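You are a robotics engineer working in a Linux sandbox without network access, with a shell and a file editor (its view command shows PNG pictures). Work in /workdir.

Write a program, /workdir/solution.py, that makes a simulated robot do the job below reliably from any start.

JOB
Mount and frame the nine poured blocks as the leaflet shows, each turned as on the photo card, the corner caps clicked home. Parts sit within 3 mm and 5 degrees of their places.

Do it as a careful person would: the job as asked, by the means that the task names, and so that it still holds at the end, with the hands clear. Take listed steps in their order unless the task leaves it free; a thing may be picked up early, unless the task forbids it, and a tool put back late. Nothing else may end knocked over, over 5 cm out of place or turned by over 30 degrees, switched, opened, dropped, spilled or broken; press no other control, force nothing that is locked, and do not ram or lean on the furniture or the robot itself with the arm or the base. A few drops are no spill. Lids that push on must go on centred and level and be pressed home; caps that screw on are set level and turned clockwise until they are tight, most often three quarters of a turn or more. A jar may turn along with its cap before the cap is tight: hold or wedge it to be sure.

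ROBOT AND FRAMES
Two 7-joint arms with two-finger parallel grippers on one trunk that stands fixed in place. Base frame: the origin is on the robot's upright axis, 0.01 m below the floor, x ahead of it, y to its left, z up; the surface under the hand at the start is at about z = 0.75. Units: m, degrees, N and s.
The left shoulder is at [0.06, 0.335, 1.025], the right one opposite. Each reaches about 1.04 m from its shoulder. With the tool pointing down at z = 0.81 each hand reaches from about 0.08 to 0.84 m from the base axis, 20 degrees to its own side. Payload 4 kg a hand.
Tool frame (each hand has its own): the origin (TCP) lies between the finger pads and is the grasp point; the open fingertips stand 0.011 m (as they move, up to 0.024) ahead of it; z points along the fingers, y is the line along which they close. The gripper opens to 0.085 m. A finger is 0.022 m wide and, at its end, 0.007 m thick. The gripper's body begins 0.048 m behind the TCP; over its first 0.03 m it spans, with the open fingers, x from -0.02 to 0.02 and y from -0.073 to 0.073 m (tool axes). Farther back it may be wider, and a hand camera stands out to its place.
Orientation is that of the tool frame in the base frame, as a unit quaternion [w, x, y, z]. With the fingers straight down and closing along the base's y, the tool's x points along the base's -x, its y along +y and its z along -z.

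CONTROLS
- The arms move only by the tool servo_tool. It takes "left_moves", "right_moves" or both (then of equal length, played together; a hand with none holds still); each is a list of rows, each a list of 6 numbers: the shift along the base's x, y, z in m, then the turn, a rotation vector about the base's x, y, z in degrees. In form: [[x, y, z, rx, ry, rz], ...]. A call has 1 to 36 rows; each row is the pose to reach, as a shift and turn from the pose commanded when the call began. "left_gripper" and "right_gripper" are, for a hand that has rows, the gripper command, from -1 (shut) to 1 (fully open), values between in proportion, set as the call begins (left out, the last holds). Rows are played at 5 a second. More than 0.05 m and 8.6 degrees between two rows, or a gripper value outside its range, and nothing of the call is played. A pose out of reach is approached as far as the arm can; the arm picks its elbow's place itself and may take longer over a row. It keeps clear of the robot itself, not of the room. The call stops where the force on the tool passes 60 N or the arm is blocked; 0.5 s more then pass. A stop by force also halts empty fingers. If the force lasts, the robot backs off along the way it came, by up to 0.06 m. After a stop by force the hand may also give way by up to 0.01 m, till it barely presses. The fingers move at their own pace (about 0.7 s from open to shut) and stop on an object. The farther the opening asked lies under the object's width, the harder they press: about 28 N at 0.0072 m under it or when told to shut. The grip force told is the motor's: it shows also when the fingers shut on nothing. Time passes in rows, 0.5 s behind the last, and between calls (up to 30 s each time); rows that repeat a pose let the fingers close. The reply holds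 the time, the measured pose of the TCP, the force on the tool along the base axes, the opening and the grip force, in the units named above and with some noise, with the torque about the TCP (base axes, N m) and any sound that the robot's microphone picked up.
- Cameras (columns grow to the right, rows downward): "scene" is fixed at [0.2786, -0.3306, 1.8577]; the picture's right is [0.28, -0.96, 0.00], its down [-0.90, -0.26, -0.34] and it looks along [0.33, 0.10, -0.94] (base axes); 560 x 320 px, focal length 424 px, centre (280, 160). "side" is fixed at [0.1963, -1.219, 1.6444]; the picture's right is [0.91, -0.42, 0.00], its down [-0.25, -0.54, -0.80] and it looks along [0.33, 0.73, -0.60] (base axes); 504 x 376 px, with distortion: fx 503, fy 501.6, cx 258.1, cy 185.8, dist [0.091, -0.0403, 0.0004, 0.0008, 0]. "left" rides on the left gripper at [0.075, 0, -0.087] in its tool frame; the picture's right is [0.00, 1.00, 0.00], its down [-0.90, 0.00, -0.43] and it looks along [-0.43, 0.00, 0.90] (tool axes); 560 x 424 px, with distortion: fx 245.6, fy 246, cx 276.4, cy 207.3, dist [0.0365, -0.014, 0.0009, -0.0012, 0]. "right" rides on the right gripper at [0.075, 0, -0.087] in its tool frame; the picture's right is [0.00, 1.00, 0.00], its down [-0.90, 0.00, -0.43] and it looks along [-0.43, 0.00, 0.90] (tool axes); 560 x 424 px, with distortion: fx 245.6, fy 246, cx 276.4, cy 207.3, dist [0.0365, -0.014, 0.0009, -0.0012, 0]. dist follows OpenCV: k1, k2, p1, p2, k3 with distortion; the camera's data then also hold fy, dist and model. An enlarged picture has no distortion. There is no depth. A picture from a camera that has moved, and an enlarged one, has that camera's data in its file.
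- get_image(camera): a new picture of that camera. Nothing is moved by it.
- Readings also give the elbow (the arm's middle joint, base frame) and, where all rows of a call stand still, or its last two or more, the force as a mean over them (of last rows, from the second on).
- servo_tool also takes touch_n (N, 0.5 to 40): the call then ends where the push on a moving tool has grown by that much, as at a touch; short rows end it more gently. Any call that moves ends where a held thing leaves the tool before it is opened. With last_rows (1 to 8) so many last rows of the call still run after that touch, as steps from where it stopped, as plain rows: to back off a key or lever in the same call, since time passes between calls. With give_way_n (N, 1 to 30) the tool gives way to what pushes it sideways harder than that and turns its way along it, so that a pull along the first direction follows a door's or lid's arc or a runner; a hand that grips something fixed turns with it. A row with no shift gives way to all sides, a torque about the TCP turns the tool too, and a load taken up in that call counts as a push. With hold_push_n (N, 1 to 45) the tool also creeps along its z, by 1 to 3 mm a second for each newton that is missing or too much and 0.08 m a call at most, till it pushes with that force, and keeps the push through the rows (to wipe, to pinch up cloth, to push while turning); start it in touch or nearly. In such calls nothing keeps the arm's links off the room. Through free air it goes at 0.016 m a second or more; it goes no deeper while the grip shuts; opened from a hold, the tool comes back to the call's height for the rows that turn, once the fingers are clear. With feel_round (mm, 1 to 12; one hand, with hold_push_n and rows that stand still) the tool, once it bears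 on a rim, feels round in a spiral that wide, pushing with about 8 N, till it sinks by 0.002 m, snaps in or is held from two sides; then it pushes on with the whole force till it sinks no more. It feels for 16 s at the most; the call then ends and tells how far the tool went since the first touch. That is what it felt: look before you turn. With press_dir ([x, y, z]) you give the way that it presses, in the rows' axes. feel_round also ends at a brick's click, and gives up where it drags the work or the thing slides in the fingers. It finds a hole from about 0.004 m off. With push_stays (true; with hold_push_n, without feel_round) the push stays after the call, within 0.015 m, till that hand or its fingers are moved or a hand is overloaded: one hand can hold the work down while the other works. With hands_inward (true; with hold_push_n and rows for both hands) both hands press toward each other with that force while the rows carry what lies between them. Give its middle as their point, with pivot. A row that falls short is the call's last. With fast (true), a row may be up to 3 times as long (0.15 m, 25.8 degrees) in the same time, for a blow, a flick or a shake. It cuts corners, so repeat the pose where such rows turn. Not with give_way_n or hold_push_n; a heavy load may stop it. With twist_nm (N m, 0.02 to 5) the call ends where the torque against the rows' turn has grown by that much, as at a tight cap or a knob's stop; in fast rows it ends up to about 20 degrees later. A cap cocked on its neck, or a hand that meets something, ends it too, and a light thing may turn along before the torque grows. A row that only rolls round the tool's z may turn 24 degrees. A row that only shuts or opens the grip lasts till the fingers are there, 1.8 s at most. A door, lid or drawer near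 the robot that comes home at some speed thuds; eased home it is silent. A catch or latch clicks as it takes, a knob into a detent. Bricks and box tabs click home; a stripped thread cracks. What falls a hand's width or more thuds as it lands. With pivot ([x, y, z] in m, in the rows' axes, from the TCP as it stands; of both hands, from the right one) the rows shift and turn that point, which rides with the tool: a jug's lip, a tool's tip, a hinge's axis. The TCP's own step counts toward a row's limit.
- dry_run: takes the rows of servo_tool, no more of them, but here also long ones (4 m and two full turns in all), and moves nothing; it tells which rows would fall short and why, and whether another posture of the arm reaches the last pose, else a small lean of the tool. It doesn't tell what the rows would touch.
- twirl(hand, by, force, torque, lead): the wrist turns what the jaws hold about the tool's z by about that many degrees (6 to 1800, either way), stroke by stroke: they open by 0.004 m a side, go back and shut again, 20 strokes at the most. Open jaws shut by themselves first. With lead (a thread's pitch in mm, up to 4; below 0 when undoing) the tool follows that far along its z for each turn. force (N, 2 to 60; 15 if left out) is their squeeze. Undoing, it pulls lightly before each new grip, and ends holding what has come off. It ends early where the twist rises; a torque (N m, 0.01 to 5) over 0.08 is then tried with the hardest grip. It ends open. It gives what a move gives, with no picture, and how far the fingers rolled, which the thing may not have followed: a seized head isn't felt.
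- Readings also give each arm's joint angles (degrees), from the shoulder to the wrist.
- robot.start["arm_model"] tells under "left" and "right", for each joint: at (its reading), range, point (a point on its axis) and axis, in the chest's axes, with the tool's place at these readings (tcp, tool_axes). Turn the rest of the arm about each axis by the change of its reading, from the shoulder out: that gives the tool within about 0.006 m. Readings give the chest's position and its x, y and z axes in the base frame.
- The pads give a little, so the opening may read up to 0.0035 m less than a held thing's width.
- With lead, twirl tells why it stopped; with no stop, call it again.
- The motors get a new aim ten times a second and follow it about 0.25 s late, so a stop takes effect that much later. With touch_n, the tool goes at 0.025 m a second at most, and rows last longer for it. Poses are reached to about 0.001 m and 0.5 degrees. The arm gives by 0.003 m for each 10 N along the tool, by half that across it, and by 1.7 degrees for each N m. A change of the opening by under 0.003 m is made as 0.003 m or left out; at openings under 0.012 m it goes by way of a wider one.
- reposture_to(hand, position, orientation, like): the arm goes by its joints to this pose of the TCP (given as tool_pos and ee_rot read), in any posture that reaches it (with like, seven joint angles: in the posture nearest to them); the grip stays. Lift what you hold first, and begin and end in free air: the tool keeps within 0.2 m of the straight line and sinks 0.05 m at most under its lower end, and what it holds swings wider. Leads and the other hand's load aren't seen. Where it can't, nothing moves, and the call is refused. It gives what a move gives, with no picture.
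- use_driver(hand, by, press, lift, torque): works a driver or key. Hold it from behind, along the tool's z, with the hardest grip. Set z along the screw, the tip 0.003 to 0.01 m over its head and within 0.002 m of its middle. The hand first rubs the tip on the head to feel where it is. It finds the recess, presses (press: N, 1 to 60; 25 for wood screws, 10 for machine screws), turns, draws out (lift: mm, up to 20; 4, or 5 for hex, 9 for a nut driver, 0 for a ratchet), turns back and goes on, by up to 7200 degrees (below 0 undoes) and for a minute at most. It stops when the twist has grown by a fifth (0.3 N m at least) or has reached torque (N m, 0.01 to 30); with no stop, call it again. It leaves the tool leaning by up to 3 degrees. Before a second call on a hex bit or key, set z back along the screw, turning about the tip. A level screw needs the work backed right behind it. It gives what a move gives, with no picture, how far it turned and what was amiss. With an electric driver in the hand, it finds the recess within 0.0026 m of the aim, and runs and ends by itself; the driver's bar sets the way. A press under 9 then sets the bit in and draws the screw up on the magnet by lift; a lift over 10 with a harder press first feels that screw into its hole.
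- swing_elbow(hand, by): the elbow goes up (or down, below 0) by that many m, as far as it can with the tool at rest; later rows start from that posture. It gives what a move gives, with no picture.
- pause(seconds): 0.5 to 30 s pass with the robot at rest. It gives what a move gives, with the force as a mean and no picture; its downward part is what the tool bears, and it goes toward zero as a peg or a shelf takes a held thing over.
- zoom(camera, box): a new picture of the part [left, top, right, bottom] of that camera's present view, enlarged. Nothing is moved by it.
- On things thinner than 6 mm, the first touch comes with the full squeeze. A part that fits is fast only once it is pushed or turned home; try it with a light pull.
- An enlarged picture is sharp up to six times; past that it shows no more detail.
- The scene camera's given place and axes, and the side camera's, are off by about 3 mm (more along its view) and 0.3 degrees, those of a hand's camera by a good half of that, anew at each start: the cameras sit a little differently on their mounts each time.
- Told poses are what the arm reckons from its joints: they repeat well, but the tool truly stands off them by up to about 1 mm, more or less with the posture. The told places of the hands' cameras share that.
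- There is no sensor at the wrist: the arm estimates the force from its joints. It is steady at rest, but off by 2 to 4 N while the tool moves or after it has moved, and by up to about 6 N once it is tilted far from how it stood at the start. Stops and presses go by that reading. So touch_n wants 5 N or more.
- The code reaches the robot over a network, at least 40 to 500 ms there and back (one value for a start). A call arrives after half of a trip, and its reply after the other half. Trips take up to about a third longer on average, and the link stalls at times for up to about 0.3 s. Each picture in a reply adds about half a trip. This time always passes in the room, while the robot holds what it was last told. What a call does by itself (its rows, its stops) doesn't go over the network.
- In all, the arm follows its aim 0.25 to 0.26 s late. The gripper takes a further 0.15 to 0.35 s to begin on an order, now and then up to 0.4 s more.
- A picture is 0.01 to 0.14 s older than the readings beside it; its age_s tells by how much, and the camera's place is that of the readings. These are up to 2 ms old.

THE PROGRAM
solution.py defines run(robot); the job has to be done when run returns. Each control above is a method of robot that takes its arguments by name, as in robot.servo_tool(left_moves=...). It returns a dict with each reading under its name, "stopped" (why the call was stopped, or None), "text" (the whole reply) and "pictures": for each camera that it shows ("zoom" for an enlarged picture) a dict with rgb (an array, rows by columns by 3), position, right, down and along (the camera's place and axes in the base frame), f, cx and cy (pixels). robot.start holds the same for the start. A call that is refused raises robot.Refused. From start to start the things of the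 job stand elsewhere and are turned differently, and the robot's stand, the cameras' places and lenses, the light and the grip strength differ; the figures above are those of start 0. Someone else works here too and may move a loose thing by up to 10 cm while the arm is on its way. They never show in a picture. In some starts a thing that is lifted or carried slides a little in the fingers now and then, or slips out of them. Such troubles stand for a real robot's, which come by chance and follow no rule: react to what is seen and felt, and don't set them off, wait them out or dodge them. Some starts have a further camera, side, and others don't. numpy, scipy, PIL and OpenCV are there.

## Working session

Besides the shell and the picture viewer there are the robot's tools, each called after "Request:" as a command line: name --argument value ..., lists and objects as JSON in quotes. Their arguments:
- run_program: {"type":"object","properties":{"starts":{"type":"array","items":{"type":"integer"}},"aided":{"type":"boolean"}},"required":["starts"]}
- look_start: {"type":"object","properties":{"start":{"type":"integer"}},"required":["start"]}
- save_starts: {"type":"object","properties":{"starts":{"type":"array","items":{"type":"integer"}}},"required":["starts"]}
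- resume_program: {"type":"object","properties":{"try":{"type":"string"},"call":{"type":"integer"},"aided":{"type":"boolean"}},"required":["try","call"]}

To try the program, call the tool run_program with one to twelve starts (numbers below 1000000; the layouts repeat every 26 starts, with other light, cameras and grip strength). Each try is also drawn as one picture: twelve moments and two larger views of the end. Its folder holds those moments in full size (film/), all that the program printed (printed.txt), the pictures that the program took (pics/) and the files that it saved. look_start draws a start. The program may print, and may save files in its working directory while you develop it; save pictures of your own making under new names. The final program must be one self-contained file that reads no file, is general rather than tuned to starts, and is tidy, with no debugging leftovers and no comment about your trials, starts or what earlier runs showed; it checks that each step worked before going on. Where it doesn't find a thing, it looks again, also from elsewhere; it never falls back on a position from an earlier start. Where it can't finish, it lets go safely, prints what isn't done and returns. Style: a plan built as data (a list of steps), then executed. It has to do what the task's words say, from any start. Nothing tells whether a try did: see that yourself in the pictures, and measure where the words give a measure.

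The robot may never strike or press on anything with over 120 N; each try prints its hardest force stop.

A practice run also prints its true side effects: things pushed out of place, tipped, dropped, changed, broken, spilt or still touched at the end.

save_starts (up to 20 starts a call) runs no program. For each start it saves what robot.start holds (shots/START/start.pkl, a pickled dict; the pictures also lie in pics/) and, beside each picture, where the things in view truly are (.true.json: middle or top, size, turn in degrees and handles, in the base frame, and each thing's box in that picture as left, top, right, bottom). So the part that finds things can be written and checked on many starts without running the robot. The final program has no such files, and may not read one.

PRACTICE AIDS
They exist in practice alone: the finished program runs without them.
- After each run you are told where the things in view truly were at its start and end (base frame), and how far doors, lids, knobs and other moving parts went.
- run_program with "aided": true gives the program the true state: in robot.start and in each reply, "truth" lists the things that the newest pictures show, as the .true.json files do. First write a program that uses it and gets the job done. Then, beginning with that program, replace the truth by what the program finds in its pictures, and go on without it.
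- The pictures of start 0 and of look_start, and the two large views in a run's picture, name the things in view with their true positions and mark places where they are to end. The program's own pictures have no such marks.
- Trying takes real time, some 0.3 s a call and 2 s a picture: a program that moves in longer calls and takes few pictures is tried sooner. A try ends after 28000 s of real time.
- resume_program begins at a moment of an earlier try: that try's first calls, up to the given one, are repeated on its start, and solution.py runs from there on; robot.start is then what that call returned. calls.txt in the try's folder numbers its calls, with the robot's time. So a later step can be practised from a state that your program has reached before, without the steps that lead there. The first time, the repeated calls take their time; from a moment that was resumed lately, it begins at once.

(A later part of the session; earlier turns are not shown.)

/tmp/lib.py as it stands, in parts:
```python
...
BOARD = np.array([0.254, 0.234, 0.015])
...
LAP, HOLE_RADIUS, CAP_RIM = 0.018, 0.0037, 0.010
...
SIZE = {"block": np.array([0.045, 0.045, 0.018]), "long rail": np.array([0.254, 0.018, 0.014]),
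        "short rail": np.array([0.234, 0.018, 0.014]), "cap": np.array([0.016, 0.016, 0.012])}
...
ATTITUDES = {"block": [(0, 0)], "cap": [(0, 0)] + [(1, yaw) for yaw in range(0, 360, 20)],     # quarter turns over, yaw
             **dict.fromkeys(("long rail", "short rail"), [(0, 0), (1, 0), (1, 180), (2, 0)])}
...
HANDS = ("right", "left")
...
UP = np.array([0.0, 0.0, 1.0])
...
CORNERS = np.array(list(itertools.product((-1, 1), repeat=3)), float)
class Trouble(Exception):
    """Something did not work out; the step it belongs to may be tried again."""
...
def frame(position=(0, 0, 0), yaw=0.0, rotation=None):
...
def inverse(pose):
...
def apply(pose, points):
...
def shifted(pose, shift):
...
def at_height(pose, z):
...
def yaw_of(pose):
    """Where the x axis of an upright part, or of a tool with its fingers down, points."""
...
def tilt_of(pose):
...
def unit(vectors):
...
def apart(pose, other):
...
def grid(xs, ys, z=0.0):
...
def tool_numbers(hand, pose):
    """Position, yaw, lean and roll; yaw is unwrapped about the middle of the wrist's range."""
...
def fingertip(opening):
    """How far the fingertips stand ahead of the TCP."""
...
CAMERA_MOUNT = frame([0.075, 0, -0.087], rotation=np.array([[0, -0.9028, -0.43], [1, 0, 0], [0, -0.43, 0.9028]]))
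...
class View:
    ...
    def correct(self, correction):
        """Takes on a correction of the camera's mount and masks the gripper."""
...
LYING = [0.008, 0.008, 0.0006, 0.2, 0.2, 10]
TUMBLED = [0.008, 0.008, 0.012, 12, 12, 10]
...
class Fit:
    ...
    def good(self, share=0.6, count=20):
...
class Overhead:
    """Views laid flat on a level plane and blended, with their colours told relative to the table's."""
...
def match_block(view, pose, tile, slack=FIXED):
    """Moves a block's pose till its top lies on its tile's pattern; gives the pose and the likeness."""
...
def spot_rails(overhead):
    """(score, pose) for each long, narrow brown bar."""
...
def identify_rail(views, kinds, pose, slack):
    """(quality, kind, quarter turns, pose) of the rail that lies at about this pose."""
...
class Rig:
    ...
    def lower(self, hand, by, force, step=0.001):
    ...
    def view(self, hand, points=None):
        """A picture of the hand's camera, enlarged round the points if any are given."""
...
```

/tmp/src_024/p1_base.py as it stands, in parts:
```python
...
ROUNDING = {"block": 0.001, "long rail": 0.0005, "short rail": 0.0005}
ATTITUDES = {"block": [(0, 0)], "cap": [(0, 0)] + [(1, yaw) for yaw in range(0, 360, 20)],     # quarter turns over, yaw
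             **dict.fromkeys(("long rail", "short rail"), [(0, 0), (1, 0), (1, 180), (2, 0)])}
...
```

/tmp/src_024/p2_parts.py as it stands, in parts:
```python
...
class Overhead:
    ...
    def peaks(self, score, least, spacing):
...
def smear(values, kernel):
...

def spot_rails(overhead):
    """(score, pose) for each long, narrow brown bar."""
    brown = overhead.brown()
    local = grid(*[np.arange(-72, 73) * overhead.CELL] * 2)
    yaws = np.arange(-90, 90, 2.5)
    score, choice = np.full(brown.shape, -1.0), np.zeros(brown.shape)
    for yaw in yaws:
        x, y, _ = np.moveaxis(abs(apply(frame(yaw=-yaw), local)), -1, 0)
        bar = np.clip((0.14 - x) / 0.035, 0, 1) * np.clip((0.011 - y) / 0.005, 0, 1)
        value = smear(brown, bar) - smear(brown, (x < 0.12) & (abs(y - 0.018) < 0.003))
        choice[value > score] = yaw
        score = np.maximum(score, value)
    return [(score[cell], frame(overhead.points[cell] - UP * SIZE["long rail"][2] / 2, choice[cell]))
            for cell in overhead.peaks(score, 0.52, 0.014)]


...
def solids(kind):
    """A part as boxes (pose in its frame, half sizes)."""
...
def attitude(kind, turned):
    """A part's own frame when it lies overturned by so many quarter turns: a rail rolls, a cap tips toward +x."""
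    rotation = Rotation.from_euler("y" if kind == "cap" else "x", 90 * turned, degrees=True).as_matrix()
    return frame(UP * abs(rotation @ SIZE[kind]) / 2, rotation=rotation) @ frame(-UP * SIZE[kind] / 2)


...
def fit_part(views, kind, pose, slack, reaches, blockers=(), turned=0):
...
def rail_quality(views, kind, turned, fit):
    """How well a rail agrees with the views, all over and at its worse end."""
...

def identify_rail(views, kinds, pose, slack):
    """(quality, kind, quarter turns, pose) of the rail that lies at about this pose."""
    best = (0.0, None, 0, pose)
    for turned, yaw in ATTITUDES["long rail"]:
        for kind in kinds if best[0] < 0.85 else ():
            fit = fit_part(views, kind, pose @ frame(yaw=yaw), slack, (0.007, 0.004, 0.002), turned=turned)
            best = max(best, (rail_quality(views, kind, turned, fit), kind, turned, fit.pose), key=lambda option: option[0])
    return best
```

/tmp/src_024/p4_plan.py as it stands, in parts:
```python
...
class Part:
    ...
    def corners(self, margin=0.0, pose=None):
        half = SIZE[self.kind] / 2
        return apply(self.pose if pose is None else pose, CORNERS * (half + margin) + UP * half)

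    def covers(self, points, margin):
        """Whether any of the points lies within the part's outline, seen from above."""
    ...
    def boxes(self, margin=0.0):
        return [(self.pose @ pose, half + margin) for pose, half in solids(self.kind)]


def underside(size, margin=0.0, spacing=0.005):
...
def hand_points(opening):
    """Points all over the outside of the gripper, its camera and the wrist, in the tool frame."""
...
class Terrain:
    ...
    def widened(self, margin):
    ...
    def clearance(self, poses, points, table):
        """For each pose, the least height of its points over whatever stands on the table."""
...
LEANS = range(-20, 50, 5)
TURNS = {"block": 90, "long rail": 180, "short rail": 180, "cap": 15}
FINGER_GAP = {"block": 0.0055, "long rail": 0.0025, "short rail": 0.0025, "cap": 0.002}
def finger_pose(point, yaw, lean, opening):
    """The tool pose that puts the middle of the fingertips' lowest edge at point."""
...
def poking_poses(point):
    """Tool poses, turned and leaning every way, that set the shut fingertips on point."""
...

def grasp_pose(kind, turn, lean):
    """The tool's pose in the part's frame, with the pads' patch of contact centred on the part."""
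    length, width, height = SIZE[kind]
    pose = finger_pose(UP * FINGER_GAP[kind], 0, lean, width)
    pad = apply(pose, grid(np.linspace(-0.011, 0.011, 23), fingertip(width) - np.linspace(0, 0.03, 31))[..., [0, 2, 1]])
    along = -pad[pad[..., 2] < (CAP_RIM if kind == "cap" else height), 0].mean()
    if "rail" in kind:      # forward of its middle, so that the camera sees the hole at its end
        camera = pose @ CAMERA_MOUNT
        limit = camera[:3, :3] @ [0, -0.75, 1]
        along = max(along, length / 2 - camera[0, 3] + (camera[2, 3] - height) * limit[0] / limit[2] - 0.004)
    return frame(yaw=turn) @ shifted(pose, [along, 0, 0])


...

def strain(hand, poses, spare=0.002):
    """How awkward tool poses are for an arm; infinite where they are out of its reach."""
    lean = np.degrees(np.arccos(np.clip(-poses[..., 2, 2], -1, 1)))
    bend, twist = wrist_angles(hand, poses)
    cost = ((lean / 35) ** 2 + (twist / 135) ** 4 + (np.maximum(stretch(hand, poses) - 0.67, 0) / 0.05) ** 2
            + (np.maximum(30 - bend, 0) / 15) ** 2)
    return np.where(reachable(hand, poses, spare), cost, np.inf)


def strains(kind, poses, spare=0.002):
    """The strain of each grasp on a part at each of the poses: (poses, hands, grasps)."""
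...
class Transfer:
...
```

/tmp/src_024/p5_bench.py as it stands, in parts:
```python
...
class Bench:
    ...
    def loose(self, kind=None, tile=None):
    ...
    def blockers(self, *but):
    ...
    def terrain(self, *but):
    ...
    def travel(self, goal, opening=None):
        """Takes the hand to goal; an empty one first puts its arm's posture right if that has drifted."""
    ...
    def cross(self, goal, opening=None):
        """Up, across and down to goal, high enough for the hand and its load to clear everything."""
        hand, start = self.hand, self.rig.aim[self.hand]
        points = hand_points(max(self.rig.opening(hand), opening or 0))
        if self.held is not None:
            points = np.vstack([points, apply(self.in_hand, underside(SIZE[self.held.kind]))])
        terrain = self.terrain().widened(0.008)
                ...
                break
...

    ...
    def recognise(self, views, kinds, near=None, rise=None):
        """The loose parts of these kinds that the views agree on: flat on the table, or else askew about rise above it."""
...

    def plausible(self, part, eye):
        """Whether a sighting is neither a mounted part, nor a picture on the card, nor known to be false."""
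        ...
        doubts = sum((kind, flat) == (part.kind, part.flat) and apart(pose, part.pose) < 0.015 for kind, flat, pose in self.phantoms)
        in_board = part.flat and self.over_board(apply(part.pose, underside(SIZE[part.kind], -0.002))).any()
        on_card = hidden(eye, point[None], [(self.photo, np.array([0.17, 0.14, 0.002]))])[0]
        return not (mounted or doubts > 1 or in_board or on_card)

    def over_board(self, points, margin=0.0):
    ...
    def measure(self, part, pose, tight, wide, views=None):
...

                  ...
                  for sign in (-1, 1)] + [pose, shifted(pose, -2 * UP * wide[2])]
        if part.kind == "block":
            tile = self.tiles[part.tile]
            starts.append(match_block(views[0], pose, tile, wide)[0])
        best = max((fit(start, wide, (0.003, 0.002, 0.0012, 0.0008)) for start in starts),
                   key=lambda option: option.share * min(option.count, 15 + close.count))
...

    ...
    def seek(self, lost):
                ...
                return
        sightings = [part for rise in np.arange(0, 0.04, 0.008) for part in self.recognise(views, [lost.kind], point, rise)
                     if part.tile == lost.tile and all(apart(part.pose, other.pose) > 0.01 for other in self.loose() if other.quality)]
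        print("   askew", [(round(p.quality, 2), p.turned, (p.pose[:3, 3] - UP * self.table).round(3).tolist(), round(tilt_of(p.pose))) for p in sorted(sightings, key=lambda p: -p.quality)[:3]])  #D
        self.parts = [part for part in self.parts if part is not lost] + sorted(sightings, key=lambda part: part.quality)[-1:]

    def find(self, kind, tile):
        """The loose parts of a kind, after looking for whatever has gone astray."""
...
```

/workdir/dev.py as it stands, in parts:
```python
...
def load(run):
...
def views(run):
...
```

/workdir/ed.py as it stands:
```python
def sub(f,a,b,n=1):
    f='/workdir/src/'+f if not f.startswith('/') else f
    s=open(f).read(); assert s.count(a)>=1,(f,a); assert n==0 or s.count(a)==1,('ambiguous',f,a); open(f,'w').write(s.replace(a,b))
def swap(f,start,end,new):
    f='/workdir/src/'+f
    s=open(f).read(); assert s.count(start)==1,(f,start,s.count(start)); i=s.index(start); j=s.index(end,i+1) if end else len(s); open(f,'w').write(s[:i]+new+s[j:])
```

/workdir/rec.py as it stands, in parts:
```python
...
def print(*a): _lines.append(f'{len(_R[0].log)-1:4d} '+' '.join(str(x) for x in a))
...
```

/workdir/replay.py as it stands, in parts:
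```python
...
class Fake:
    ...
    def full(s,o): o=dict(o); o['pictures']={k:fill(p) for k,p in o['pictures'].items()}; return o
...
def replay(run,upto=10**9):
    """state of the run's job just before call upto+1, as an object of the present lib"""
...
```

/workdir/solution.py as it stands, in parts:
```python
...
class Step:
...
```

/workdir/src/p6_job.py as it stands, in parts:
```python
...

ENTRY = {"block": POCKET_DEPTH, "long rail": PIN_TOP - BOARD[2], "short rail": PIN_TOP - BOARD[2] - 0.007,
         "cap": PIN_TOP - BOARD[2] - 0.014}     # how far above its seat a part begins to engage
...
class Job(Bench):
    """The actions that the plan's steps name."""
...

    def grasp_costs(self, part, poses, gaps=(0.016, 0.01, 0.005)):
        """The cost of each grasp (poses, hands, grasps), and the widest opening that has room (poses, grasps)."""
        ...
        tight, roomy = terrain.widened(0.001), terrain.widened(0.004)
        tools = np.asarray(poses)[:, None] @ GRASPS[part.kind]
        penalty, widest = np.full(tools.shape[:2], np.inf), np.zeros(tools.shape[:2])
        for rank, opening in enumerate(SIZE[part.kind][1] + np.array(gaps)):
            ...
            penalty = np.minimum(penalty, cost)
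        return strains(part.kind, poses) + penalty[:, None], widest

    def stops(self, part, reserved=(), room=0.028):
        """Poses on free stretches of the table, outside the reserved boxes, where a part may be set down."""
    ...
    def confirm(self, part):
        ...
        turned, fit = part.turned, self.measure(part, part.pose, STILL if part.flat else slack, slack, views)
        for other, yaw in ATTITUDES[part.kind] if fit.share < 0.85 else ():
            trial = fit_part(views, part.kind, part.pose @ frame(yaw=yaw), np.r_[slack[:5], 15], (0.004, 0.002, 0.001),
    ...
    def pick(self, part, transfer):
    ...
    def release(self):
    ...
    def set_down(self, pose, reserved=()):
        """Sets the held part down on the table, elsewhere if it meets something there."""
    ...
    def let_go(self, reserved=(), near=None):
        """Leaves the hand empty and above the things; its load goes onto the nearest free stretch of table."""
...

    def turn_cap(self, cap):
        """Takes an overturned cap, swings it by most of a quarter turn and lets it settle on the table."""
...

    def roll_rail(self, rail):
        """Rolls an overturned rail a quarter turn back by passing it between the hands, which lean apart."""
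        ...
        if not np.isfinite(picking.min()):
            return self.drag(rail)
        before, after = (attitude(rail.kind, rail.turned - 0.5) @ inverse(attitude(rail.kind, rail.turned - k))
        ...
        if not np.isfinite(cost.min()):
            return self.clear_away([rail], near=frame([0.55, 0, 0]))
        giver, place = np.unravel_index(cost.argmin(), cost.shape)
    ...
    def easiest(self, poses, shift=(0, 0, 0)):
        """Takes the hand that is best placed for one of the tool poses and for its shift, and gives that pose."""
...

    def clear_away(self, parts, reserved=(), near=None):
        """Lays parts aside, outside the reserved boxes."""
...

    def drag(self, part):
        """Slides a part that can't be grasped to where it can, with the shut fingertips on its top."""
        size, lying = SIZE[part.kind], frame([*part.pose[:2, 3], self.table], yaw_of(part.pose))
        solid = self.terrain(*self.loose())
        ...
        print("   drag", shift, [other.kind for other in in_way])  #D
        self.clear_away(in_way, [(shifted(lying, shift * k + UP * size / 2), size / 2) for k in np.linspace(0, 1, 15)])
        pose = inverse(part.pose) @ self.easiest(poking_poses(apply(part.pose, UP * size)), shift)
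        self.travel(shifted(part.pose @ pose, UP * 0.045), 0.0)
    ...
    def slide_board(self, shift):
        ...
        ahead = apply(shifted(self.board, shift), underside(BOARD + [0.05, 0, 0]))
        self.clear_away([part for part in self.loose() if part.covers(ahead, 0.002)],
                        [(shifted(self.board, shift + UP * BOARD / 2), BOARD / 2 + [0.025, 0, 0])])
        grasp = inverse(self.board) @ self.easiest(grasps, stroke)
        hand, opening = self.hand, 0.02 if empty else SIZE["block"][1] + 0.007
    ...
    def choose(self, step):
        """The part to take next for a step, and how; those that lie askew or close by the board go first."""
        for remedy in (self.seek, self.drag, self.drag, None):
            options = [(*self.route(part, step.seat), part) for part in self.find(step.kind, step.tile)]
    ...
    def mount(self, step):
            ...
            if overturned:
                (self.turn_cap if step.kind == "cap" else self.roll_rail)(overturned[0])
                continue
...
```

```bash
cd /workdir && cat > t19.py <<'E'
from replay import *
import time
j=replay('runs/024_start138',402)
V=[v for v in views('runs/024_start138') if 394<v.call<=460]
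for v in V: v.correct(j.rig.correction[v.hand])
print([(v.call,v.hand[0]) for v in V])
pickle.dump(V,open('/tmp/v138.pkl','wb'))
j2=replay('runs/024_start146',186)
V=[v for v in views('runs/024_start146') if 178<v.call<=302]
for v in V: v.correct(j2.rig.correction[v.hand])
print([(v.call,v.hand[0]) for v in V])
pickle.dump(V,open('/tmp/v146.pkl','wb'))
print([t for t in V[0].truth if 'blue' in t['name']])
E
python3 t19.py
```

```text
[(396, 'r'), (398, 'r'), (400, 'r'), (402, 'r'), (404, 'r'), (406, 'r'), (408, 'r'), (410, 'r'), (412, 'r'), (414, 'r'), (416, 'r'), (418, 'r'), (421, 'l'), (423, 'l'), (425, 'l'), (427, 'l'), (429, 'l'), (431, 'l'), (433, 'l'), (435, 'l'), (437, 'l'), (439, 'l'), (441, 'l'), (443, 'l'), (446, 'r'), (448, 'r'), (450, 'r'), (452, 'r'), (454, 'r'), (456, 'r'), (458, 'r'), (460, 'r')]
[(181, 'l'), (183, 'l'), (185, 'l'), (187, 'l'), (189, 'l'), (191, 'l'), (193, 'l'), (195, 'l'), (198, 'r'), (200, 'r'), (202, 'r'), (204, 'r'), (207, 'l'), (209, 'l'), (211, 'l'), (213, 'l'), (215, 'l'), (217, 'l'), (219, 'l'), (221, 'l'), (225, 'l'), (230, 'r'), (232, 'r'), (234, 'r'), (236, 'r'), (239, 'l'), (241, 'l'), (243, 'l'), (245, 'l'), (247, 'l'), (249, 'l'), (251, 'l'), (253, 'l'), (255, 'l'), (258, 'r'), (260, 'r'), (262, 'r'), (264, 'r'), (271, 'l'), (273, 'l'), (275, 'l'), (277, 'l'), (279, 'l'), (281, 'l'), (283, 'l'), (285, 'l'), (288, 'r'), (290, 'r'), (292, 'r'), (294, 'r'), (296, 'r'), (298, 'r'), (300, 'r'), (302, 'r')]
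[{'name': 'blue poured block', 'centre': [0.681, -0.029, 0.77], 'size': [0.045, 0.045, 0.018], 'yaw': 162.0, 'tilt': 90, 'foot_top_z': [0.747, 0.792]}]
```

```bash
cd /workdir && cat > t19.py <<'E'
from replay import *
import time
j=replay('runs/024_start138',402)
V=pickle.load(open('/tmp/v138.pkl','rb'))
print([t for t in V[0].truth if 'long' in t['name']])
for a in (0,4,16,28):
    vs=V[a:a+4]; t=time.time()
    print('set',a)
    for rise in np.arange(0,0.04,0.008):
        floor=j.table+rise
        oh=Overhead(vs,floor+.0065,centre=np.array([.64,-.07,0]),radius=.26)
        for s,pose in spot_rails(oh)[:12]:
            if apart(pose,frame([.64,-.067,0]))>.06: continue
            q,k,tu,p=identify_rail(vs,['long rail'],at_height(pose,floor),TUMBLED)
            print(rise,round(s,2),pose[:2,3],round(q,2),tu,p[:3,3]-UP*j.table,round(tilt_of(p)))
    print(time.time()-t)
E
python3 t19.py
```

```text
[{'name': 'long frame rail', 'centre': [0.641, -0.067, 0.762], 'size': [0.254, 0.018, 0.014], 'yaw': -1.0, 'tilt': 35, 'foot_top_z': [0.751, 0.773]}, {'name': 'long frame rail', 'centre': [0.653, 0.011, 0.752], 'size': [0.254, 0.018, 0.014], 'yaw': -1.0, 'tilt': 0, 'foot_top_z': [0.745, 0.759]}]
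set 0
0.0 0.59 [ 0.586 -0.062] 0.02 1 [ 0.5849 -0.0661 -0.0072] 26
0.0 0.57 [ 0.644 -0.064] 0.22 0 [ 0.6437 -0.0693  0.004 ] 33
0.008 0.66 [ 0.616 -0.066] 0.01 0 [ 0.6103 -0.0694  0.0245] 28
0.008 0.66 [ 0.644 -0.066] 0.24 0 [ 0.6405 -0.0696  0.0219] 24
0.016 0.77 [ 0.644 -0.068] 0.3 0 [ 0.6401 -0.0692  0.0244] 17
0.024 0.77 [ 0.644 -0.068] 0.24 0 [ 0.6402 -0.0692  0.0255] 16
0.032 0.74 [ 0.64  -0.068] 0.22 0 [ 0.6403 -0.0693  0.0258] 17
5.2622551918029785
set 4
0.0 0.58 [ 0.646 -0.064] 0.19 0 [ 0.6451 -0.0664 -0.0027] 22
0.008 0.68 [ 0.644 -0.066] 0.24 0 [ 0.6403 -0.0697  0.0218] 25
0.008 0.67 [ 0.618 -0.066] 0.03 1 [ 0.6217 -0.0684  0.0085] 1
0.008 0.67 [ 0.588 -0.064] 0.06 0 [ 0.5884 -0.0685  0.0234] 25
0.016 0.76 [ 0.646 -0.068] 0.26 0 [ 0.6448 -0.0696  0.0222] 23
0.024 0.78 [ 0.644 -0.068] 0.32 0 [ 0.6406 -0.0691  0.025 ] 13
0.032 0.73 [ 0.64  -0.068] 0.27 0 [ 0.6404 -0.0692  0.0258] 15
5.325738906860352
set 16
0.0 0.65 [ 0.592 -0.076] 0.04 0 [ 0.5858 -0.0708  0.0102] 4
0.008 0.7 [ 0.588 -0.072] 0.03 1 [ 0.5862 -0.0646  0.0178] 20
0.008 0.69 [ 0.642 -0.072] 0.42 2 [ 0.64   -0.0676  0.0188] 10
0.016 0.75 [ 0.642 -0.07 ] 0.36 2 [ 0.6414 -0.0673  0.0198] 9
0.016 0.71 [ 0.584 -0.07 ] 0.07 0 [ 0.5865 -0.0665  0.019 ] 11
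0.024 0.78 [ 0.64  -0.068] 0.36 2 [ 0.6414 -0.0673  0.0198] 9
0.024 0.71 [ 0.582 -0.066] 0.02 1 [ 0.5852 -0.0626  0.0292] 8
0.032 0.74 [ 0.64  -0.066] 0.27 0 [ 0.6406 -0.0691  0.0261] 14
0.032 0.67 [ 0.582 -0.064] 0.07 0 [ 0.5836 -0.0655  0.025 ] 5
6.0333778858184814
set 28
0.0 0.6 [ 0.586 -0.054] 0.02 2 [ 0.5842 -0.0609  0.0081] 26
0.0 0.6 [ 0.604 -0.054] 0.0 0 [ 0.604 -0.054  0.   ] 0
0.0 0.57 [ 0.65  -0.056] 0.27 0 [ 0.6505 -0.0636  0.0096] 29
0.008 0.67 [ 0.644 -0.06 ] 0.26 1 [ 0.6416 -0.0648  0.0163] 7
0.008 0.66 [ 0.61 -0.06] 0.01 0 [ 0.6135 -0.0627  0.0169] 2
0.008 0.65 [ 0.586 -0.058] 0.02 1 [ 0.5895 -0.0641  0.0167] 9
0.016 0.76 [ 0.646 -0.064] 0.27 1 [ 0.642  -0.0649  0.0163] 7
0.024 0.78 [ 0.644 -0.066] 0.25 1 [ 0.6403 -0.0671  0.0207] 11
0.032 0.73 [ 0.642 -0.07 ] 0.24 0 [ 0.6415 -0.0701  0.0279] 28
6.182594299316406
```

```bash
cd /workdir && python3 - <<'E'
from ed import *
swap('p2_parts.py','def identify_rail',None,'''def identify_rail(views, kinds, pose, slack):
    """(quality, kind, quarter turns, pose) of the rail that lies at about this pose."""
    best = (0.0, None, 0, pose)
    for roll, (turned, yaw) in itertools.product((0,) if slack is LYING else (0, 1 / 3, -1 / 3), ATTITUDES["long rail"]):
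        for kind in kinds if best[0] < 0.85 else ():
            start = pose @ frame(yaw=yaw) @ attitude(kind, roll)
            fit = fit_part(views, kind, start, slack, (0.007, 0.004, 0.002), turned=turned)
            best = max(best, (rail_quality(views, kind, turned, fit), kind, turned, fit.pose), key=lambda option: option[0])
    return best


''')
E
python3 t19.py | awk '$0~/set/ || NF<3 || $(NF-7)>0.38 || $(NF-6)>0.38' | head -70
```

```text
set 0
0.008 0.66 [ 0.644 -0.066] 0.28 2 [ 0.6456 -0.0621  0.023 ] 43
0.024 0.77 [ 0.644 -0.068] 0.77 1 [ 0.6407 -0.0598  0.0268] 53
0.032 0.74 [ 0.64  -0.068] 0.77 1 [ 0.6407 -0.0598  0.0268] 53
10.862972259521484
set 4
0.024 0.78 [ 0.644 -0.068] 0.76 0 [ 0.6404 -0.0711  0.0265] 37
0.032 0.73 [ 0.64  -0.068] 0.76 0 [ 0.6404 -0.0711  0.0265] 37
10.738114356994629
set 16
0.008 0.69 [ 0.642 -0.072] 0.42 2 [ 0.64   -0.0676  0.0188] 10
0.016 0.75 [ 0.642 -0.07 ] 0.92 0 [ 0.6404 -0.0714  0.0262] 35
0.016 0.71 [ 0.584 -0.07 ] 0.08 0 [ 0.5847 -0.0618  0.0266] 40
0.024 0.78 [ 0.64  -0.068] 0.92 0 [ 0.6404 -0.0714  0.0262] 35
0.032 0.74 [ 0.64  -0.066] 0.92 0 [ 0.6404 -0.0714  0.0262] 35
12.277482748031616
set 28
0.008 0.67 [ 0.644 -0.06 ] 0.26 1 [ 0.6422 -0.0649  0.0164] 8
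0.024 0.78 [ 0.644 -0.066] 0.75 0 [ 0.6407 -0.0708  0.0267] 36
0.032 0.73 [ 0.642 -0.07 ] 0.75 0 [ 0.6407 -0.0708  0.0267] 36
12.79734182357788
```

```bash
cd /workdir && cat inject2.py; cat build.sh; cat chk.py
```

```text
_mp=make_plan
def make_plan():
    p=[s for s in _mp() if s.kind!='block']
    return p[:6]+[Step('upset','upset',tries=1)]+p[6:]
def _upset(self,step):
    rng=np.random.default_rng(int(self.rig.robot.start['left_tool_pos'][0]*1e4))
    self.confirm=lambda p:None
    for kind in ('long rail','short rail'):
        rail=min(self.loose(kind),key=lambda p:p.pose[0,3]); rail.turned=2
        for k in range(1+(kind=='long rail')^int(rng.integers(2))*3):
            try: self.roll_rail(rail)
            except Trouble as e: print('UPSET: ',e); self.let_go()
        rail.quality=0; rail.turned=0; self.seek(rail)
    for cap in sorted(self.loose('cap'),key=lambda p:p.pose[0,3])[:2]:
        cap.turned=2
        try: self.turn_cap(cap)
        except Trouble as e: print('UPSET: ',e); self.let_go()
        self.seek(cap)
    del self.confirm
    print('UPSET: ',[(p.kind,p.turned) for p in self.loose() if p.kind!='block'])
Job.upset=_upset
#!/bin/bash
cd /workdir
if [ "$1" = final ]; then cat src/p*.py | grep -v '#D$' > solution.py; else cat src/p*.py rec.py > solution.py; fi
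python3 -B -c "import solution"
from dev import *
for run in sys.argv[1:]:
    L=pickle.load(open(run+'/rec.pkl','rb')); first={}; worst={}
    for i,(n,k,o) in enumerate(L):
        if isinstance(o,str): continue
        for t in o.get('truth') or []:
            if any(w in t['name'] for w in('block','rail','corner cap','backing')) or 'centre' not in t: continue
            first.setdefault(t['name'],set()).add(tuple(np.round(t['centre'],2)))
    print(run[5:],{k:len(v) for k,v in first.items() if len(v)>1}, 'heard',[(i,o['heard']) for i,(n,k,o) in enumerate(L) if not isinstance(o,str) and o.get('heard')],
      'maxF',max(np.linalg.norm(o[h+'_wrist_force']) for n,k,o in L if not isinstance(o,str) and 'left_wrist_force' in o for h in HANDS).round())
```

```bash
cd /workdir && python3 - <<'E'
from ed import *
sub('p2_parts.py','''            best = max(best, (rail_quality(views, kind, turned, fit), kind, turned, fit.pose), key=lambda option: option[0])
''','''            quality = rail_quality(views, kind, turned, fit) * (tilt_of(fit.pose) < 48)
            best = max(best, (quality, kind, turned, fit.pose), key=lambda option: option[0])
''')
sub('p2_parts.py','''a rail rolls, a cap tips toward +x."""
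    rotation = Rotation.from_euler("y" if kind == "cap" else "x", 90 * turned, degrees=True).as_matrix()''','''a rail rolls, the others tip toward +x."""
    rotation = Rotation.from_euler("x" if "rail" in kind else "y", 90 * turned, degrees=True).as_matrix()''')
sub('p2_parts.py','''def spot_rails(overhead):''','''def spot_rectangles(views, centre, size):
    """Poses of upright boxes of this size, standing round centre, whose top edges all the views show."""
    layers = [Overhead([view], centre[2] + size[2], centre, 0.14) for view in views]
    seen = np.array([layer.seen for layer in layers])
    slopes = np.stack(np.gradient(np.log([layer.colours + 8 for layer in layers]), axis=(1, 2)), axis=-1)
    local, yaws, scores = grid(*[np.arange(-18, 19) * Overhead.CELL] * 2), np.arange(0, 180, 10), []
    for yaw in yaws:
        sharp = np.clip(np.linalg.norm(slopes @ frame(yaw=yaw)[:2, :2], axis=-2) / 0.1, 0, 1)
        sharp = (sharp * seen[..., None]).sum(0) / np.maximum(seen.sum(0), 2)[..., None]
        beyond = abs(apply(frame(yaw=-yaw), local)[..., :2]) - size[:2] / 2
        scores.append(sum(smear(sharp[..., k], (abs(beyond[..., k]) < 0.0011) & (beyond[..., 1 - k] < 0))
                          - smear(sharp[..., k], (abs(beyond[..., k] - 0.006) < 0.002) & (beyond[..., 1 - k] < 0)) / 2
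                          for k in (0, 1)))
    return [frame(layers[0].points[cell] - UP * size, yaws[np.argmax(scores, axis=0)[cell]])
            for cell in layers[0].peaks(np.max(scores, axis=0), 1.0, 0.008)]


def spot_rails(overhead):''')
E
cat > t20.py <<'E'
from replay import *
import time
j=replay('runs/024_start146',186)
V=pickle.load(open('/tmp/v146.pkl','rb'))
calls=[v.call for v in V]
for c in (181,209,241,271,296):
    a=calls.index(c); vs=V[a:a+4]; t=time.time()
    print('set',c)
    out=[]
    for rise in np.arange(0,0.04,0.008):
      for turned in (1,2):
        size=abs(attitude('block',turned)[:3,:3]@SIZE['block'])
        P=spot_rectangles(vs,np.array([.68,0,j.table+rise]),size)
        for r,pose in enumerate(P[:12]):
            f=fit_part(vs,'block',pose,LYING,(.004,.002,.001),turned=turned)
            known=any(p.quality and apart(p.pose,f.pose)<.01 for p in j.parts)
            out.append((round(f.share,2),f.count,rise,turned,r,len(P),known,f.pose[:3,3]-UP*j.table,round(yaw_of(f.pose))))
    for o in sorted([o for o in out if not o[6]],key=lambda o:-o[0])[:5]: print(o)
    print(time.time()-t)
E
python3 t20.py
```

```text
set 181
(0.87, 496, 0.0, 1, 0, 17, False, array([ 0.6811, -0.0297,  0.0001]), 72)
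(0.86, 486, 0.008, 1, 1, 9, False, array([ 0.6809, -0.0295,  0.0014]), 72)
(0.67, 347, 0.0, 2, 0, 20, False, array([ 0.6388,  0.0418, -0.0032]), 10)
(0.65, 299, 0.0, 2, 1, 20, False, array([ 0.6277,  0.1025, -0.0027]), 10)
(0.65, 369, 0.0, 2, 3, 20, False, array([ 0.6993,  0.0525, -0.0032]), 10)
5.786862373352051
set 209
(0.83, 474, 0.0, 1, 0, 15, False, array([ 0.6811, -0.0294,  0.0006]), 72)
(0.82, 464, 0.008, 1, 1, 7, False, array([ 0.681 , -0.0293,  0.0017]), 72)
(0.73, 401, 0.0, 2, 2, 19, False, array([ 0.6384,  0.0419, -0.0029]), 10)
(0.71, 406, 0.0, 2, 3, 19, False, array([ 0.6992,  0.0527, -0.003 ]), 10)
(0.69, 375, 0.008, 2, 3, 9, False, array([0.6386, 0.0422, 0.0058]), 10)
5.9458818435668945
set 241
(0.83, 470, 0.0, 1, 0, 17, False, array([ 0.681 , -0.0294,  0.0005]), 73)
(0.74, 406, 0.0, 2, 1, 20, False, array([ 0.6383,  0.0419, -0.003 ]), 10)
(0.74, 419, 0.008, 1, 1, 10, False, array([ 0.6808, -0.0293,  0.0022]), 73)
(0.71, 402, 0.0, 2, 3, 20, False, array([ 0.6992,  0.0527, -0.0032]), 10)
(0.68, 371, 0.008, 2, 2, 9, False, array([0.6386, 0.0421, 0.0059]), 10)
6.134480953216553
set 271
(0.89, 381, 0.0, 1, 0, 14, False, array([ 0.6812, -0.0302, -0.0001]), 72)
(0.78, 333, 0.008, 1, 0, 12, False, array([ 0.6805, -0.0281,  0.003 ]), 70)
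(0.72, 393, 0.0, 2, 1, 18, False, array([ 0.6278,  0.1031, -0.0032]), 10)
(0.66, 373, 0.0, 2, 3, 18, False, array([ 0.6889,  0.1137, -0.0038]), 10)
(0.65, 372, 0.0, 2, 0, 18, False, array([ 0.6386,  0.0423, -0.0032]), 10)
5.845759630203247
set 296
(0.91, 519, 0.0, 1, 0, 16, False, array([ 0.6807, -0.0296,  0.0005]), 72)
(0.88, 498, 0.008, 1, 1, 11, False, array([ 0.6805, -0.0292,  0.0023]), 72)
(0.77, 404, 0.0, 2, 1, 19, False, array([ 0.6384,  0.0418, -0.0032]), 10)
(0.72, 410, 0.0, 2, 0, 19, False, array([ 0.6278,  0.1026, -0.0033]), 10)
(0.66, 374, 0.0, 2, 3, 19, False, array([ 0.6994,  0.0525, -0.0033]), 10)
6.269928693771362
```

```bash
cd /workdir && cat > t21.py <<'E'
from replay import *
j=replay('runs/024_start146',186)
V=pickle.load(open('/tmp/v146.pkl','rb'))
calls=[v.call for v in V]
for c in (181,209,241,271,296):
    a=calls.index(c); vs=V[a:a+4]
    for yaw in (72,252):
        pose=frame([.681,-.0295,j.table],yaw)
        print(c,yaw,[(round(unit(v.eye-pose[:3,3])@pose[:3,0],2),round(max(match_block(v,pose@attitude('block',1)@frame(yaw=k),j.tiles[3])[1] for k in (0,90,180,270)),2)) for v in vs])
E
python3 t21.py
```

```text
181 72 [(0.14, 0.16), (0.46, 0.04), (0.18, 0.14), (-0.22, 0.09)]
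181 252 [(-0.14, 0.16), (-0.46, 0.11), (-0.18, 0.02), (0.22, 0.81)]
209 72 [(0.03, -0.0), (0.37, 0.03), (0.09, 0.09), (-0.31, 0.1)]
209 252 [(-0.03, 0.14), (-0.37, 0.14), (-0.09, 0.01), (0.31, 0.93)]
241 72 [(0.03, 0.15), (0.37, 0.06), (0.09, 0.07), (-0.32, 0.1)]
241 252 [(-0.03, 0.17), (-0.37, 0.12), (-0.09, 0.01), (0.32, 0.92)]
271 72 [(0.54, 0.01), (0.7, 0.0), (0.49, 0.03), (0.28, 0.13)]
271 252 [(-0.54, 0.09), (-0.7, 0.0), (-0.49, 0.03), (-0.28, 0.02)]
296 72 [(0.18, 0.13), (0.36, 0.05), (-0.04, 0.1), (-0.05, 0.06)]
296 252 [(-0.18, 0.15), (-0.36, 0.07), (0.04, 0.06), (0.05, 0.22)]
```

```bash
cd /workdir && python3 - <<'E'
from ed import *
sub('p2_parts.py','''def spot_rails(overhead):''','''def paint_evidence(views, pose, tile):
    """How far the views that face a block's top speak for (or, below zero, against) its showing the tile."""
    return sum(max(unit(view.eye - pose[:3, 3]) @ pose[:3, 2], 0) * (match_block(view, pose, tile)[1] - 0.35) for view in views)


def spot_rails(overhead):''')
sub('p4_plan.py','''        return apply(self.pose if pose is None else pose, CORNERS * (half + margin) + UP * half)
''','''        own = apply(attitude(self.kind, self.turned), CORNERS * (half + margin) + UP * half)
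        return apply(self.pose if pose is None else pose, own)
''')
sub('p4_plan.py','''        return [(self.pose @ pose, half + margin) for pose, half in solids(self.kind)]''',
'''        return [(self.pose @ attitude(self.kind, self.turned) @ pose, half + margin) for pose, half in solids(self.kind)]''')
swap('p4_plan.py','def grasp_pose(','def strain(','''def grasp_pose(kind, lean, centred=False):
    """The tool's pose in the part's frame; a rail is taken so far forward that the camera sees the hole at its end."""
    length, width, height = SIZE[kind]
    pose = finger_pose(UP * FINGER_GAP[kind], 0, lean, width)
    pad = apply(pose, grid(np.linspace(-0.011, 0.011, 23), fingertip(width) - np.linspace(0, 0.03, 31))[..., [0, 2, 1]])
    along = -pad[pad[..., 2] < (CAP_RIM if kind == "cap" else height), 0].mean()
    if "rail" in kind and not centred:
        camera = pose @ CAMERA_MOUNT
        limit = camera[:3, :3] @ [0, -0.75, 1]
        along = max(along, length / 2 - camera[0, 3] + (camera[2, 3] - height) * limit[0] / limit[2] - 0.004)
    return shifted(pose, [along, 0, 0])


GRASPS = {kind: np.array([frame(yaw=turn) @ grasp_pose(kind, lean) for turn in range(0, 360, step) for lean in LEANS])
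          for kind, step in TURNS.items()}


def makeshift_grasps(kind):
    """The usual grasps, then those that are off a part's middle or higher up on it, and how poor each one is."""
    span = {"block": 0.015, "cap": 0.005}.get(kind, SIZE[kind][0] / 2 - LAP)
    centred = np.array([grasp_pose(kind, lean, True) for lean in LEANS])
    choices = list(itertools.product(np.linspace(-1, 1, 11 + int(span / 0.003)), (0, 0.5, 1), range(0, 360, TURNS[kind])))
    grasps = [frame(yaw=turn) @ frame([along * span, 0, up * 0.005]) @ centred for along, up, turn in choices]
    costs = [np.full(len(LEANS), 1 + 3 * along ** 2 + 2 * up) for along, up, _ in choices]
    return np.concatenate([GRASPS[kind], *grasps]), np.concatenate([np.zeros(len(GRASPS[kind])), *costs])


''')
sub('p5_bench.py','''            points = np.vstack([points, apply(self.in_hand, underside(SIZE[self.held.kind]))])''',
'''            load = apply(self.in_hand, underside(SIZE[self.held.kind])), self.held.corners(pose=self.in_hand)
            points = np.vstack([points, *load])''')
sub('p5_bench.py','''    def plausible(self, part, eye):''','''    def recognise_by_shape(self, views, tile, near):
        """Sightings of a block round near, be it the right way up, on its edge or on its face."""
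        found = []
        for turned in (0, 1):
            for pose in spot_rectangles(views, near, abs(attitude("block", turned)[:3, :3] @ SIZE["block"]))[:16]:
                fit = fit_part(views, "block", pose, TUMBLED, (0.004, 0.002, 0.001), self.blockers(), turned)
                ways = [Part("block", fit.pose @ frame(yaw=yaw), tile, fit.share / 2, False, over) for over, yaw in
                        ([(1, 0), (1, 180)] if turned else [(0, 0), (0, 90), (0, 180), (0, 270), (2, 0)])]
                if fit.good(0.62, 200) and self.plausible(ways[0], views[0].eye):
                    found.append(max(ways, key=lambda way: max(
                        paint_evidence(views, way.pose @ attitude("block", way.turned) @ frame(yaw=yaw), self.tiles[tile])
                        for yaw in range(0, 1 + 270 * turned, 90))))
        return found

    def plausible(self, part, eye):''')
sub('p5_bench.py','''        in_board = part.flat and self.over_board(apply(part.pose, underside(SIZE[part.kind], -0.002))).any()
''','''        base = part.corners(-0.002) if part.kind == "block" else apply(part.pose, underside(SIZE[part.kind], -0.002))
        in_board = (self.over_board(base) & (base[:, 2] < self.table + 0.009)).any()
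''')
sub('p5_bench.py','''        sightings = [part for rise in np.arange(0, 0.04, 0.008) for part in self.recognise(views, [lost.kind], point, rise)
                     if part.tile == lost.tile and all(apart(part.pose, other.pose) > 0.01 for other in self.loose() if other.quality)]
''','''        rises, known = np.arange(0, 0.04, 0.008), [part for part in self.loose() if part.quality]
        sightings = [part for rise in rises for part in self.recognise(views, [lost.kind], point, rise)
                     if part.tile == lost.tile and all(apart(part.pose, other.pose) > 0.01 for other in known)]
        if lost.kind == "block" and not sightings:
            sightings = [part for rise in rises for part in self.recognise_by_shape(views, lost.tile, point + UP * rise)]
''')
sub('p5_bench.py','''        if part.kind == "block":
            tile = self.tiles[part.tile]
            starts.append(match_block(views[0], pose, tile, wide)[0])
''','''        tile = self.tiles[part.tile] if part.kind == "block" and not part.turned else None
        if tile is not None:
            starts.append(match_block(views[0], pose, tile, wide)[0])
''')
sub('p5_bench.py','''        if part.kind == "block":
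            return max(best, close''','''        if tile is not None:
            return max(best, close''')
sub('p6_job.py','''    def grasp_costs(self, part, poses, gaps=(0.016, 0.01, 0.005)):''','''    def grasp_costs(self, part, poses, gaps=(0.016, 0.01, 0.005), grasps=None):''')
sub('p6_job.py','''        tools = np.asarray(poses)[:, None] @ GRASPS[part.kind]
        penalty''','''        tools = np.asarray(poses)[:, None] @ (GRASPS[part.kind] if grasps is None else grasps)
        penalty''')
sub('p6_job.py','''        return strains(part.kind, poses) + penalty[:, None], widest''','''        return np.stack([strain(hand, tools) + penalty for hand in HANDS], axis=1), widest''')
swap('p6_job.py','    def turn_cap(','    def roll_rail(','''    def turn_over(self, part):
        """Takes an overturned block or cap, swings it by most of a quarter turn and lets it settle on the table."""
        (cost,), (openings,) = self.grasp_costs(part, [part.pose])
        turns, leans = np.array(list(itertools.product(range(0, 360, TURNS[part.kind]), LEANS))).T
        wanted = leans + (np.where(turns == 0, 60, -60) if part.turned == 1 else np.where(leans < 15, 77, -77))
        ends = np.clip(wanted, -32, 62)
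        cost = cost + np.where((turns % 180 == 0) | (part.turned == 2), (ends / 35) ** 2 + abs(wanted - ends) / 4, np.inf)
        if not np.isfinite(cost.min()):
            return self.drag(part)
        hand, choice = np.unravel_index(cost.argmin(), cost.shape)
        grasp, swung = GRASPS[part.kind][choice], finger_pose(UP * 0.006, 0, ends[choice], part.width)
        swung = shifted(swung, -UP * min(part.corners(pose=swung @ inverse(grasp))[:, 2].min(), 0))
        turned = [frame(yaw=yaw) @ swung for yaw in range(0, 360, max(TURNS[part.kind], 20))]
        poses, points = (self.stops(part, room=0.05)[:, None] @ turned).reshape(-1, 4, 4), hand_points(part.width + 0.014)
        cost = strain(HANDS[hand], poses, 0.01) + 12 * np.linalg.norm((poses - part.pose)[:, :2, 3], axis=1)
        cost[self.terrain(part).widened(0.015).clearance(poses, points, self.table) < 0.015] = np.inf
        cost[self.fixtures.widened(0.03).clearance(poses, points, self.table) < 0.1] = np.inf
        if not np.isfinite(cost).any():
            raise Trouble("there is no room to turn it")
        print("   turn", part.turned, HANDS[hand], leans[choice], np.isfinite(cost).sum(), tool_numbers(HANDS[hand], poses[cost.argmin()]).round(3))  #D
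        self.pick(part, Transfer(HANDS[hand], grasp, openings[choice]))
        self.travel(shifted(poses[cost.argmin()], UP * 0.008))
        self.rig.lower(self.hand, 0.018, 6)
        part.quality = 0.0
        return self.release()

''')
sub('p6_job.py','''(self.turn_cap if step.kind == "cap" else self.roll_rail)''','''(self.roll_rail if "rail" in step.kind else self.turn_over)''')
swap('p6_job.py','    def clear_away(','    def drag(','''    def lay_aside(self, part, reserved=(), near=None):
        """Takes a part however it can be taken and lays it down outside the reserved boxes; tells whether it could."""
        grasps, poorness = makeshift_grasps(part.kind)
        (cost,), (openings,) = self.grasp_costs(part, [part.pose], grasps=grasps)
        hand, choice = np.unravel_index((cost + poorness).argmin(), cost.shape)
        print("   aside", cost[hand, choice], poorness[choice], openings[choice], grasps[choice][:3, 3])  #D
        if not np.isfinite(cost.min()):
            part.quality = 0.0
            return False
        self.pick(part, Transfer(HANDS[hand], grasps[choice], openings[choice]))
        self.let_go(reserved, near)
        return True

''')
sub('p6_job.py','''            return self.clear_away([rail], near=frame([0.55, 0, 0]))''','''            return self.lay_aside(rail, near=frame([0.55, 0, 0]))''')
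sub('p6_job.py','''        self.clear_away(in_way, [(shifted(lying, shift * k + UP * size / 2), size / 2) for k in np.linspace(0, 1, 15)])
''','''        for other in in_way:
            self.lay_aside(other, [(shifted(lying, shift * k + UP * size / 2), size / 2) for k in np.linspace(0, 1, 15)])
''')
sub('p6_job.py','''        self.clear_away([part for part in self.loose() if part.covers(ahead, 0.002)],
                        [(shifted(self.board, shift + UP * BOARD / 2), BOARD / 2 + [0.025, 0, 0])])
''','''        for part in self.loose():
            if part.covers(ahead, 0.002):
                self.lay_aside(part, [(shifted(self.board, shift + UP * BOARD / 2), BOARD / 2 + [0.025, 0, 0])])
''')
sub('p6_job.py','''    def drag(self, part):
        """Slides a part that can't be grasped to where it can, with the shut fingertips on its top."""
''','''    def dislodge(self, part):
        """Moves a part that the usual grasps can't take to where they can."""
        lifted = (not part.flat or part.turned) and self.lay_aside(part)
        if not lifted:
            self.drag(part)

    def drag(self, part):
        """Slides a part into the open with the shut fingertips on its top."""
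''')
sub('p6_job.py','return self.drag(part)','return self.dislodge(part)')
sub('p6_job.py','return self.drag(rail)','return self.dislodge(rail)')
sub('p6_job.py','(self.seek, self.drag, self.drag, None)','(self.seek, self.dislodge, self.dislodge, None)')
sub('p6_job.py','''        pose = inverse(part.pose) @ self.easiest(poking_poses(apply(part.pose, UP * size)), shift)''',
'''        top = apply(part.pose, UP * part.corners(pose=np.eye(4)).max(0))
        pose = inverse(part.pose) @ self.easiest(poking_poses(top), shift)''')
E
cat > t20.py <<'E'
from replay import *
import time
j=replay('runs/024_start146',186)
V=pickle.load(open('/tmp/v146.pkl','rb'))
calls=[v.call for v in V]
for c in (181,209,241,271,296):
    a=calls.index(c); vs=V[a:a+4]; t=time.time()
    print('set',c)
    for rise in np.arange(0,0.04,0.008):
        for p in j.recognise_by_shape(vs,3,np.array([.68,0,j.table+rise])):
            print(rise,round(p.quality,2),p.turned,p.pose[:3,3]-UP*j.table,round(yaw_of(p.pose)),round(tilt_of(p.pose)))
    print(time.time()-t)
E
python3 t20.py
```

```text
set 181
0.0 0.44 1 [ 0.6809 -0.0297  0.0001] -108 1
0.008 0.44 1 [ 0.6809 -0.0297  0.0001] -108 1
7.413537502288818
set 209
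0.0 0.42 1 [ 0.6811 -0.0294  0.0007] -108 0
0.008 0.42 1 [ 0.681  -0.0294  0.0007] -108 0
0.024 0.31 2 [0.6264 0.102  0.0173] 10 7
7.827535629272461
set 241
0.0 0.41 1 [ 0.681  -0.0293  0.0005] -107 0
0.008 0.41 1 [ 0.681  -0.0293  0.0005] -107 0
7.8498523235321045
set 271
0.0 0.44 1 [ 0.6812 -0.0303 -0.0001] -108 0
0.008 0.45 1 [ 0.6812 -0.0303 -0.0001] -108 0
0.016 0.33 1 [ 0.6807 -0.0275  0.0043] -107 3
7.033976793289185
set 296
0.0 0.46 1 [ 0.6807 -0.0296  0.0006] -108 0
0.008 0.46 1 [ 0.6807 -0.0296  0.0007] -108 0
7.50519323348999
```

```bash
cd /workdir && python3 - <<'E'
from ed import *
sub('p5_bench.py','fit.good(0.62, 200)','fit.good(0.66, 200)')
sub('p1_base.py','''ATTITUDES = {"block": [(0, 0)], "cap": [(0, 0)] + [(1, yaw) for yaw in range(0, 360, 20)],     # quarter turns over, yaw''',
'''ATTITUDES = {"cap": [(0, 0)] + [(1, yaw) for yaw in range(0, 360, 20)],     # quarter turns over, yaw''')
sub('p6_job.py','''in ATTITUDES[part.kind] if fit.share''','''in ATTITUDES.get(part.kind, [(turned, 0)]) if fit.share''')
E
cat > inject3.py <<'E'

_mp=make_plan
def make_plan():
    p=_mp()
    return p[:6]+[Step('upset','upset',tries=1)]+p[6:16]+[Step('gap','gap',tries=1)]+p[16:19]+[Step('gap2','gap2',tries=1)]+p[19:]
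def _upset(self,step):
    rng=self.rng=np.random.default_rng(int(self.rig.robot.start['left_tool_pos'][0]*1e4))
    tiles=list(rng.permutation([0,1,2,3,5,6,7,8])[:2])+[4]
    for n,tile in enumerate(rng.permutation(tiles)):
        try:
            b=self.find('block',tile)[0]; b.turned=2; self.turn_over(b)
            if n:
                b=self.find('block',tile)[0]; print('UPSET: ',tile,b.turned)
                if b.turned==1: b.pose=b.pose@frame(yaw=180); self.turn_over(b)
        except Trouble as e: print('UPSET: ',e); self.let_go()
Job.upset=_upset
def _drop(self,kind,seat):
    for _ in range(4):
        part,tr=self.choose(Step('x','x',kind=kind,seat=seat)); self.pick(part,tr)
        if tr.seat is None: self.set_down(tr.stop); continue
        self.travel(self.board@tr.seat@inverse(self.in_hand)); self.release(); part.quality=0; print('UPSET: dropped',kind); return
def _gap(self,step):
    r=self.rng; _drop(self,'long rail',frame([r.uniform(-.02,.02),r.choice([-1,1])*.031+r.uniform(-.005,.005),.042],r.uniform(-2,2)))
def _gap2(self,step):
    r=self.rng; _drop(self,'cap',frame([-.097+r.uniform(-.004,.004),r.uniform(-.09,.09),.038]))
Job.gap=_gap; Job.gap2=_gap2
E
./build.sh; cat inject3.py >> solution.py
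```

```text
(no output)
```

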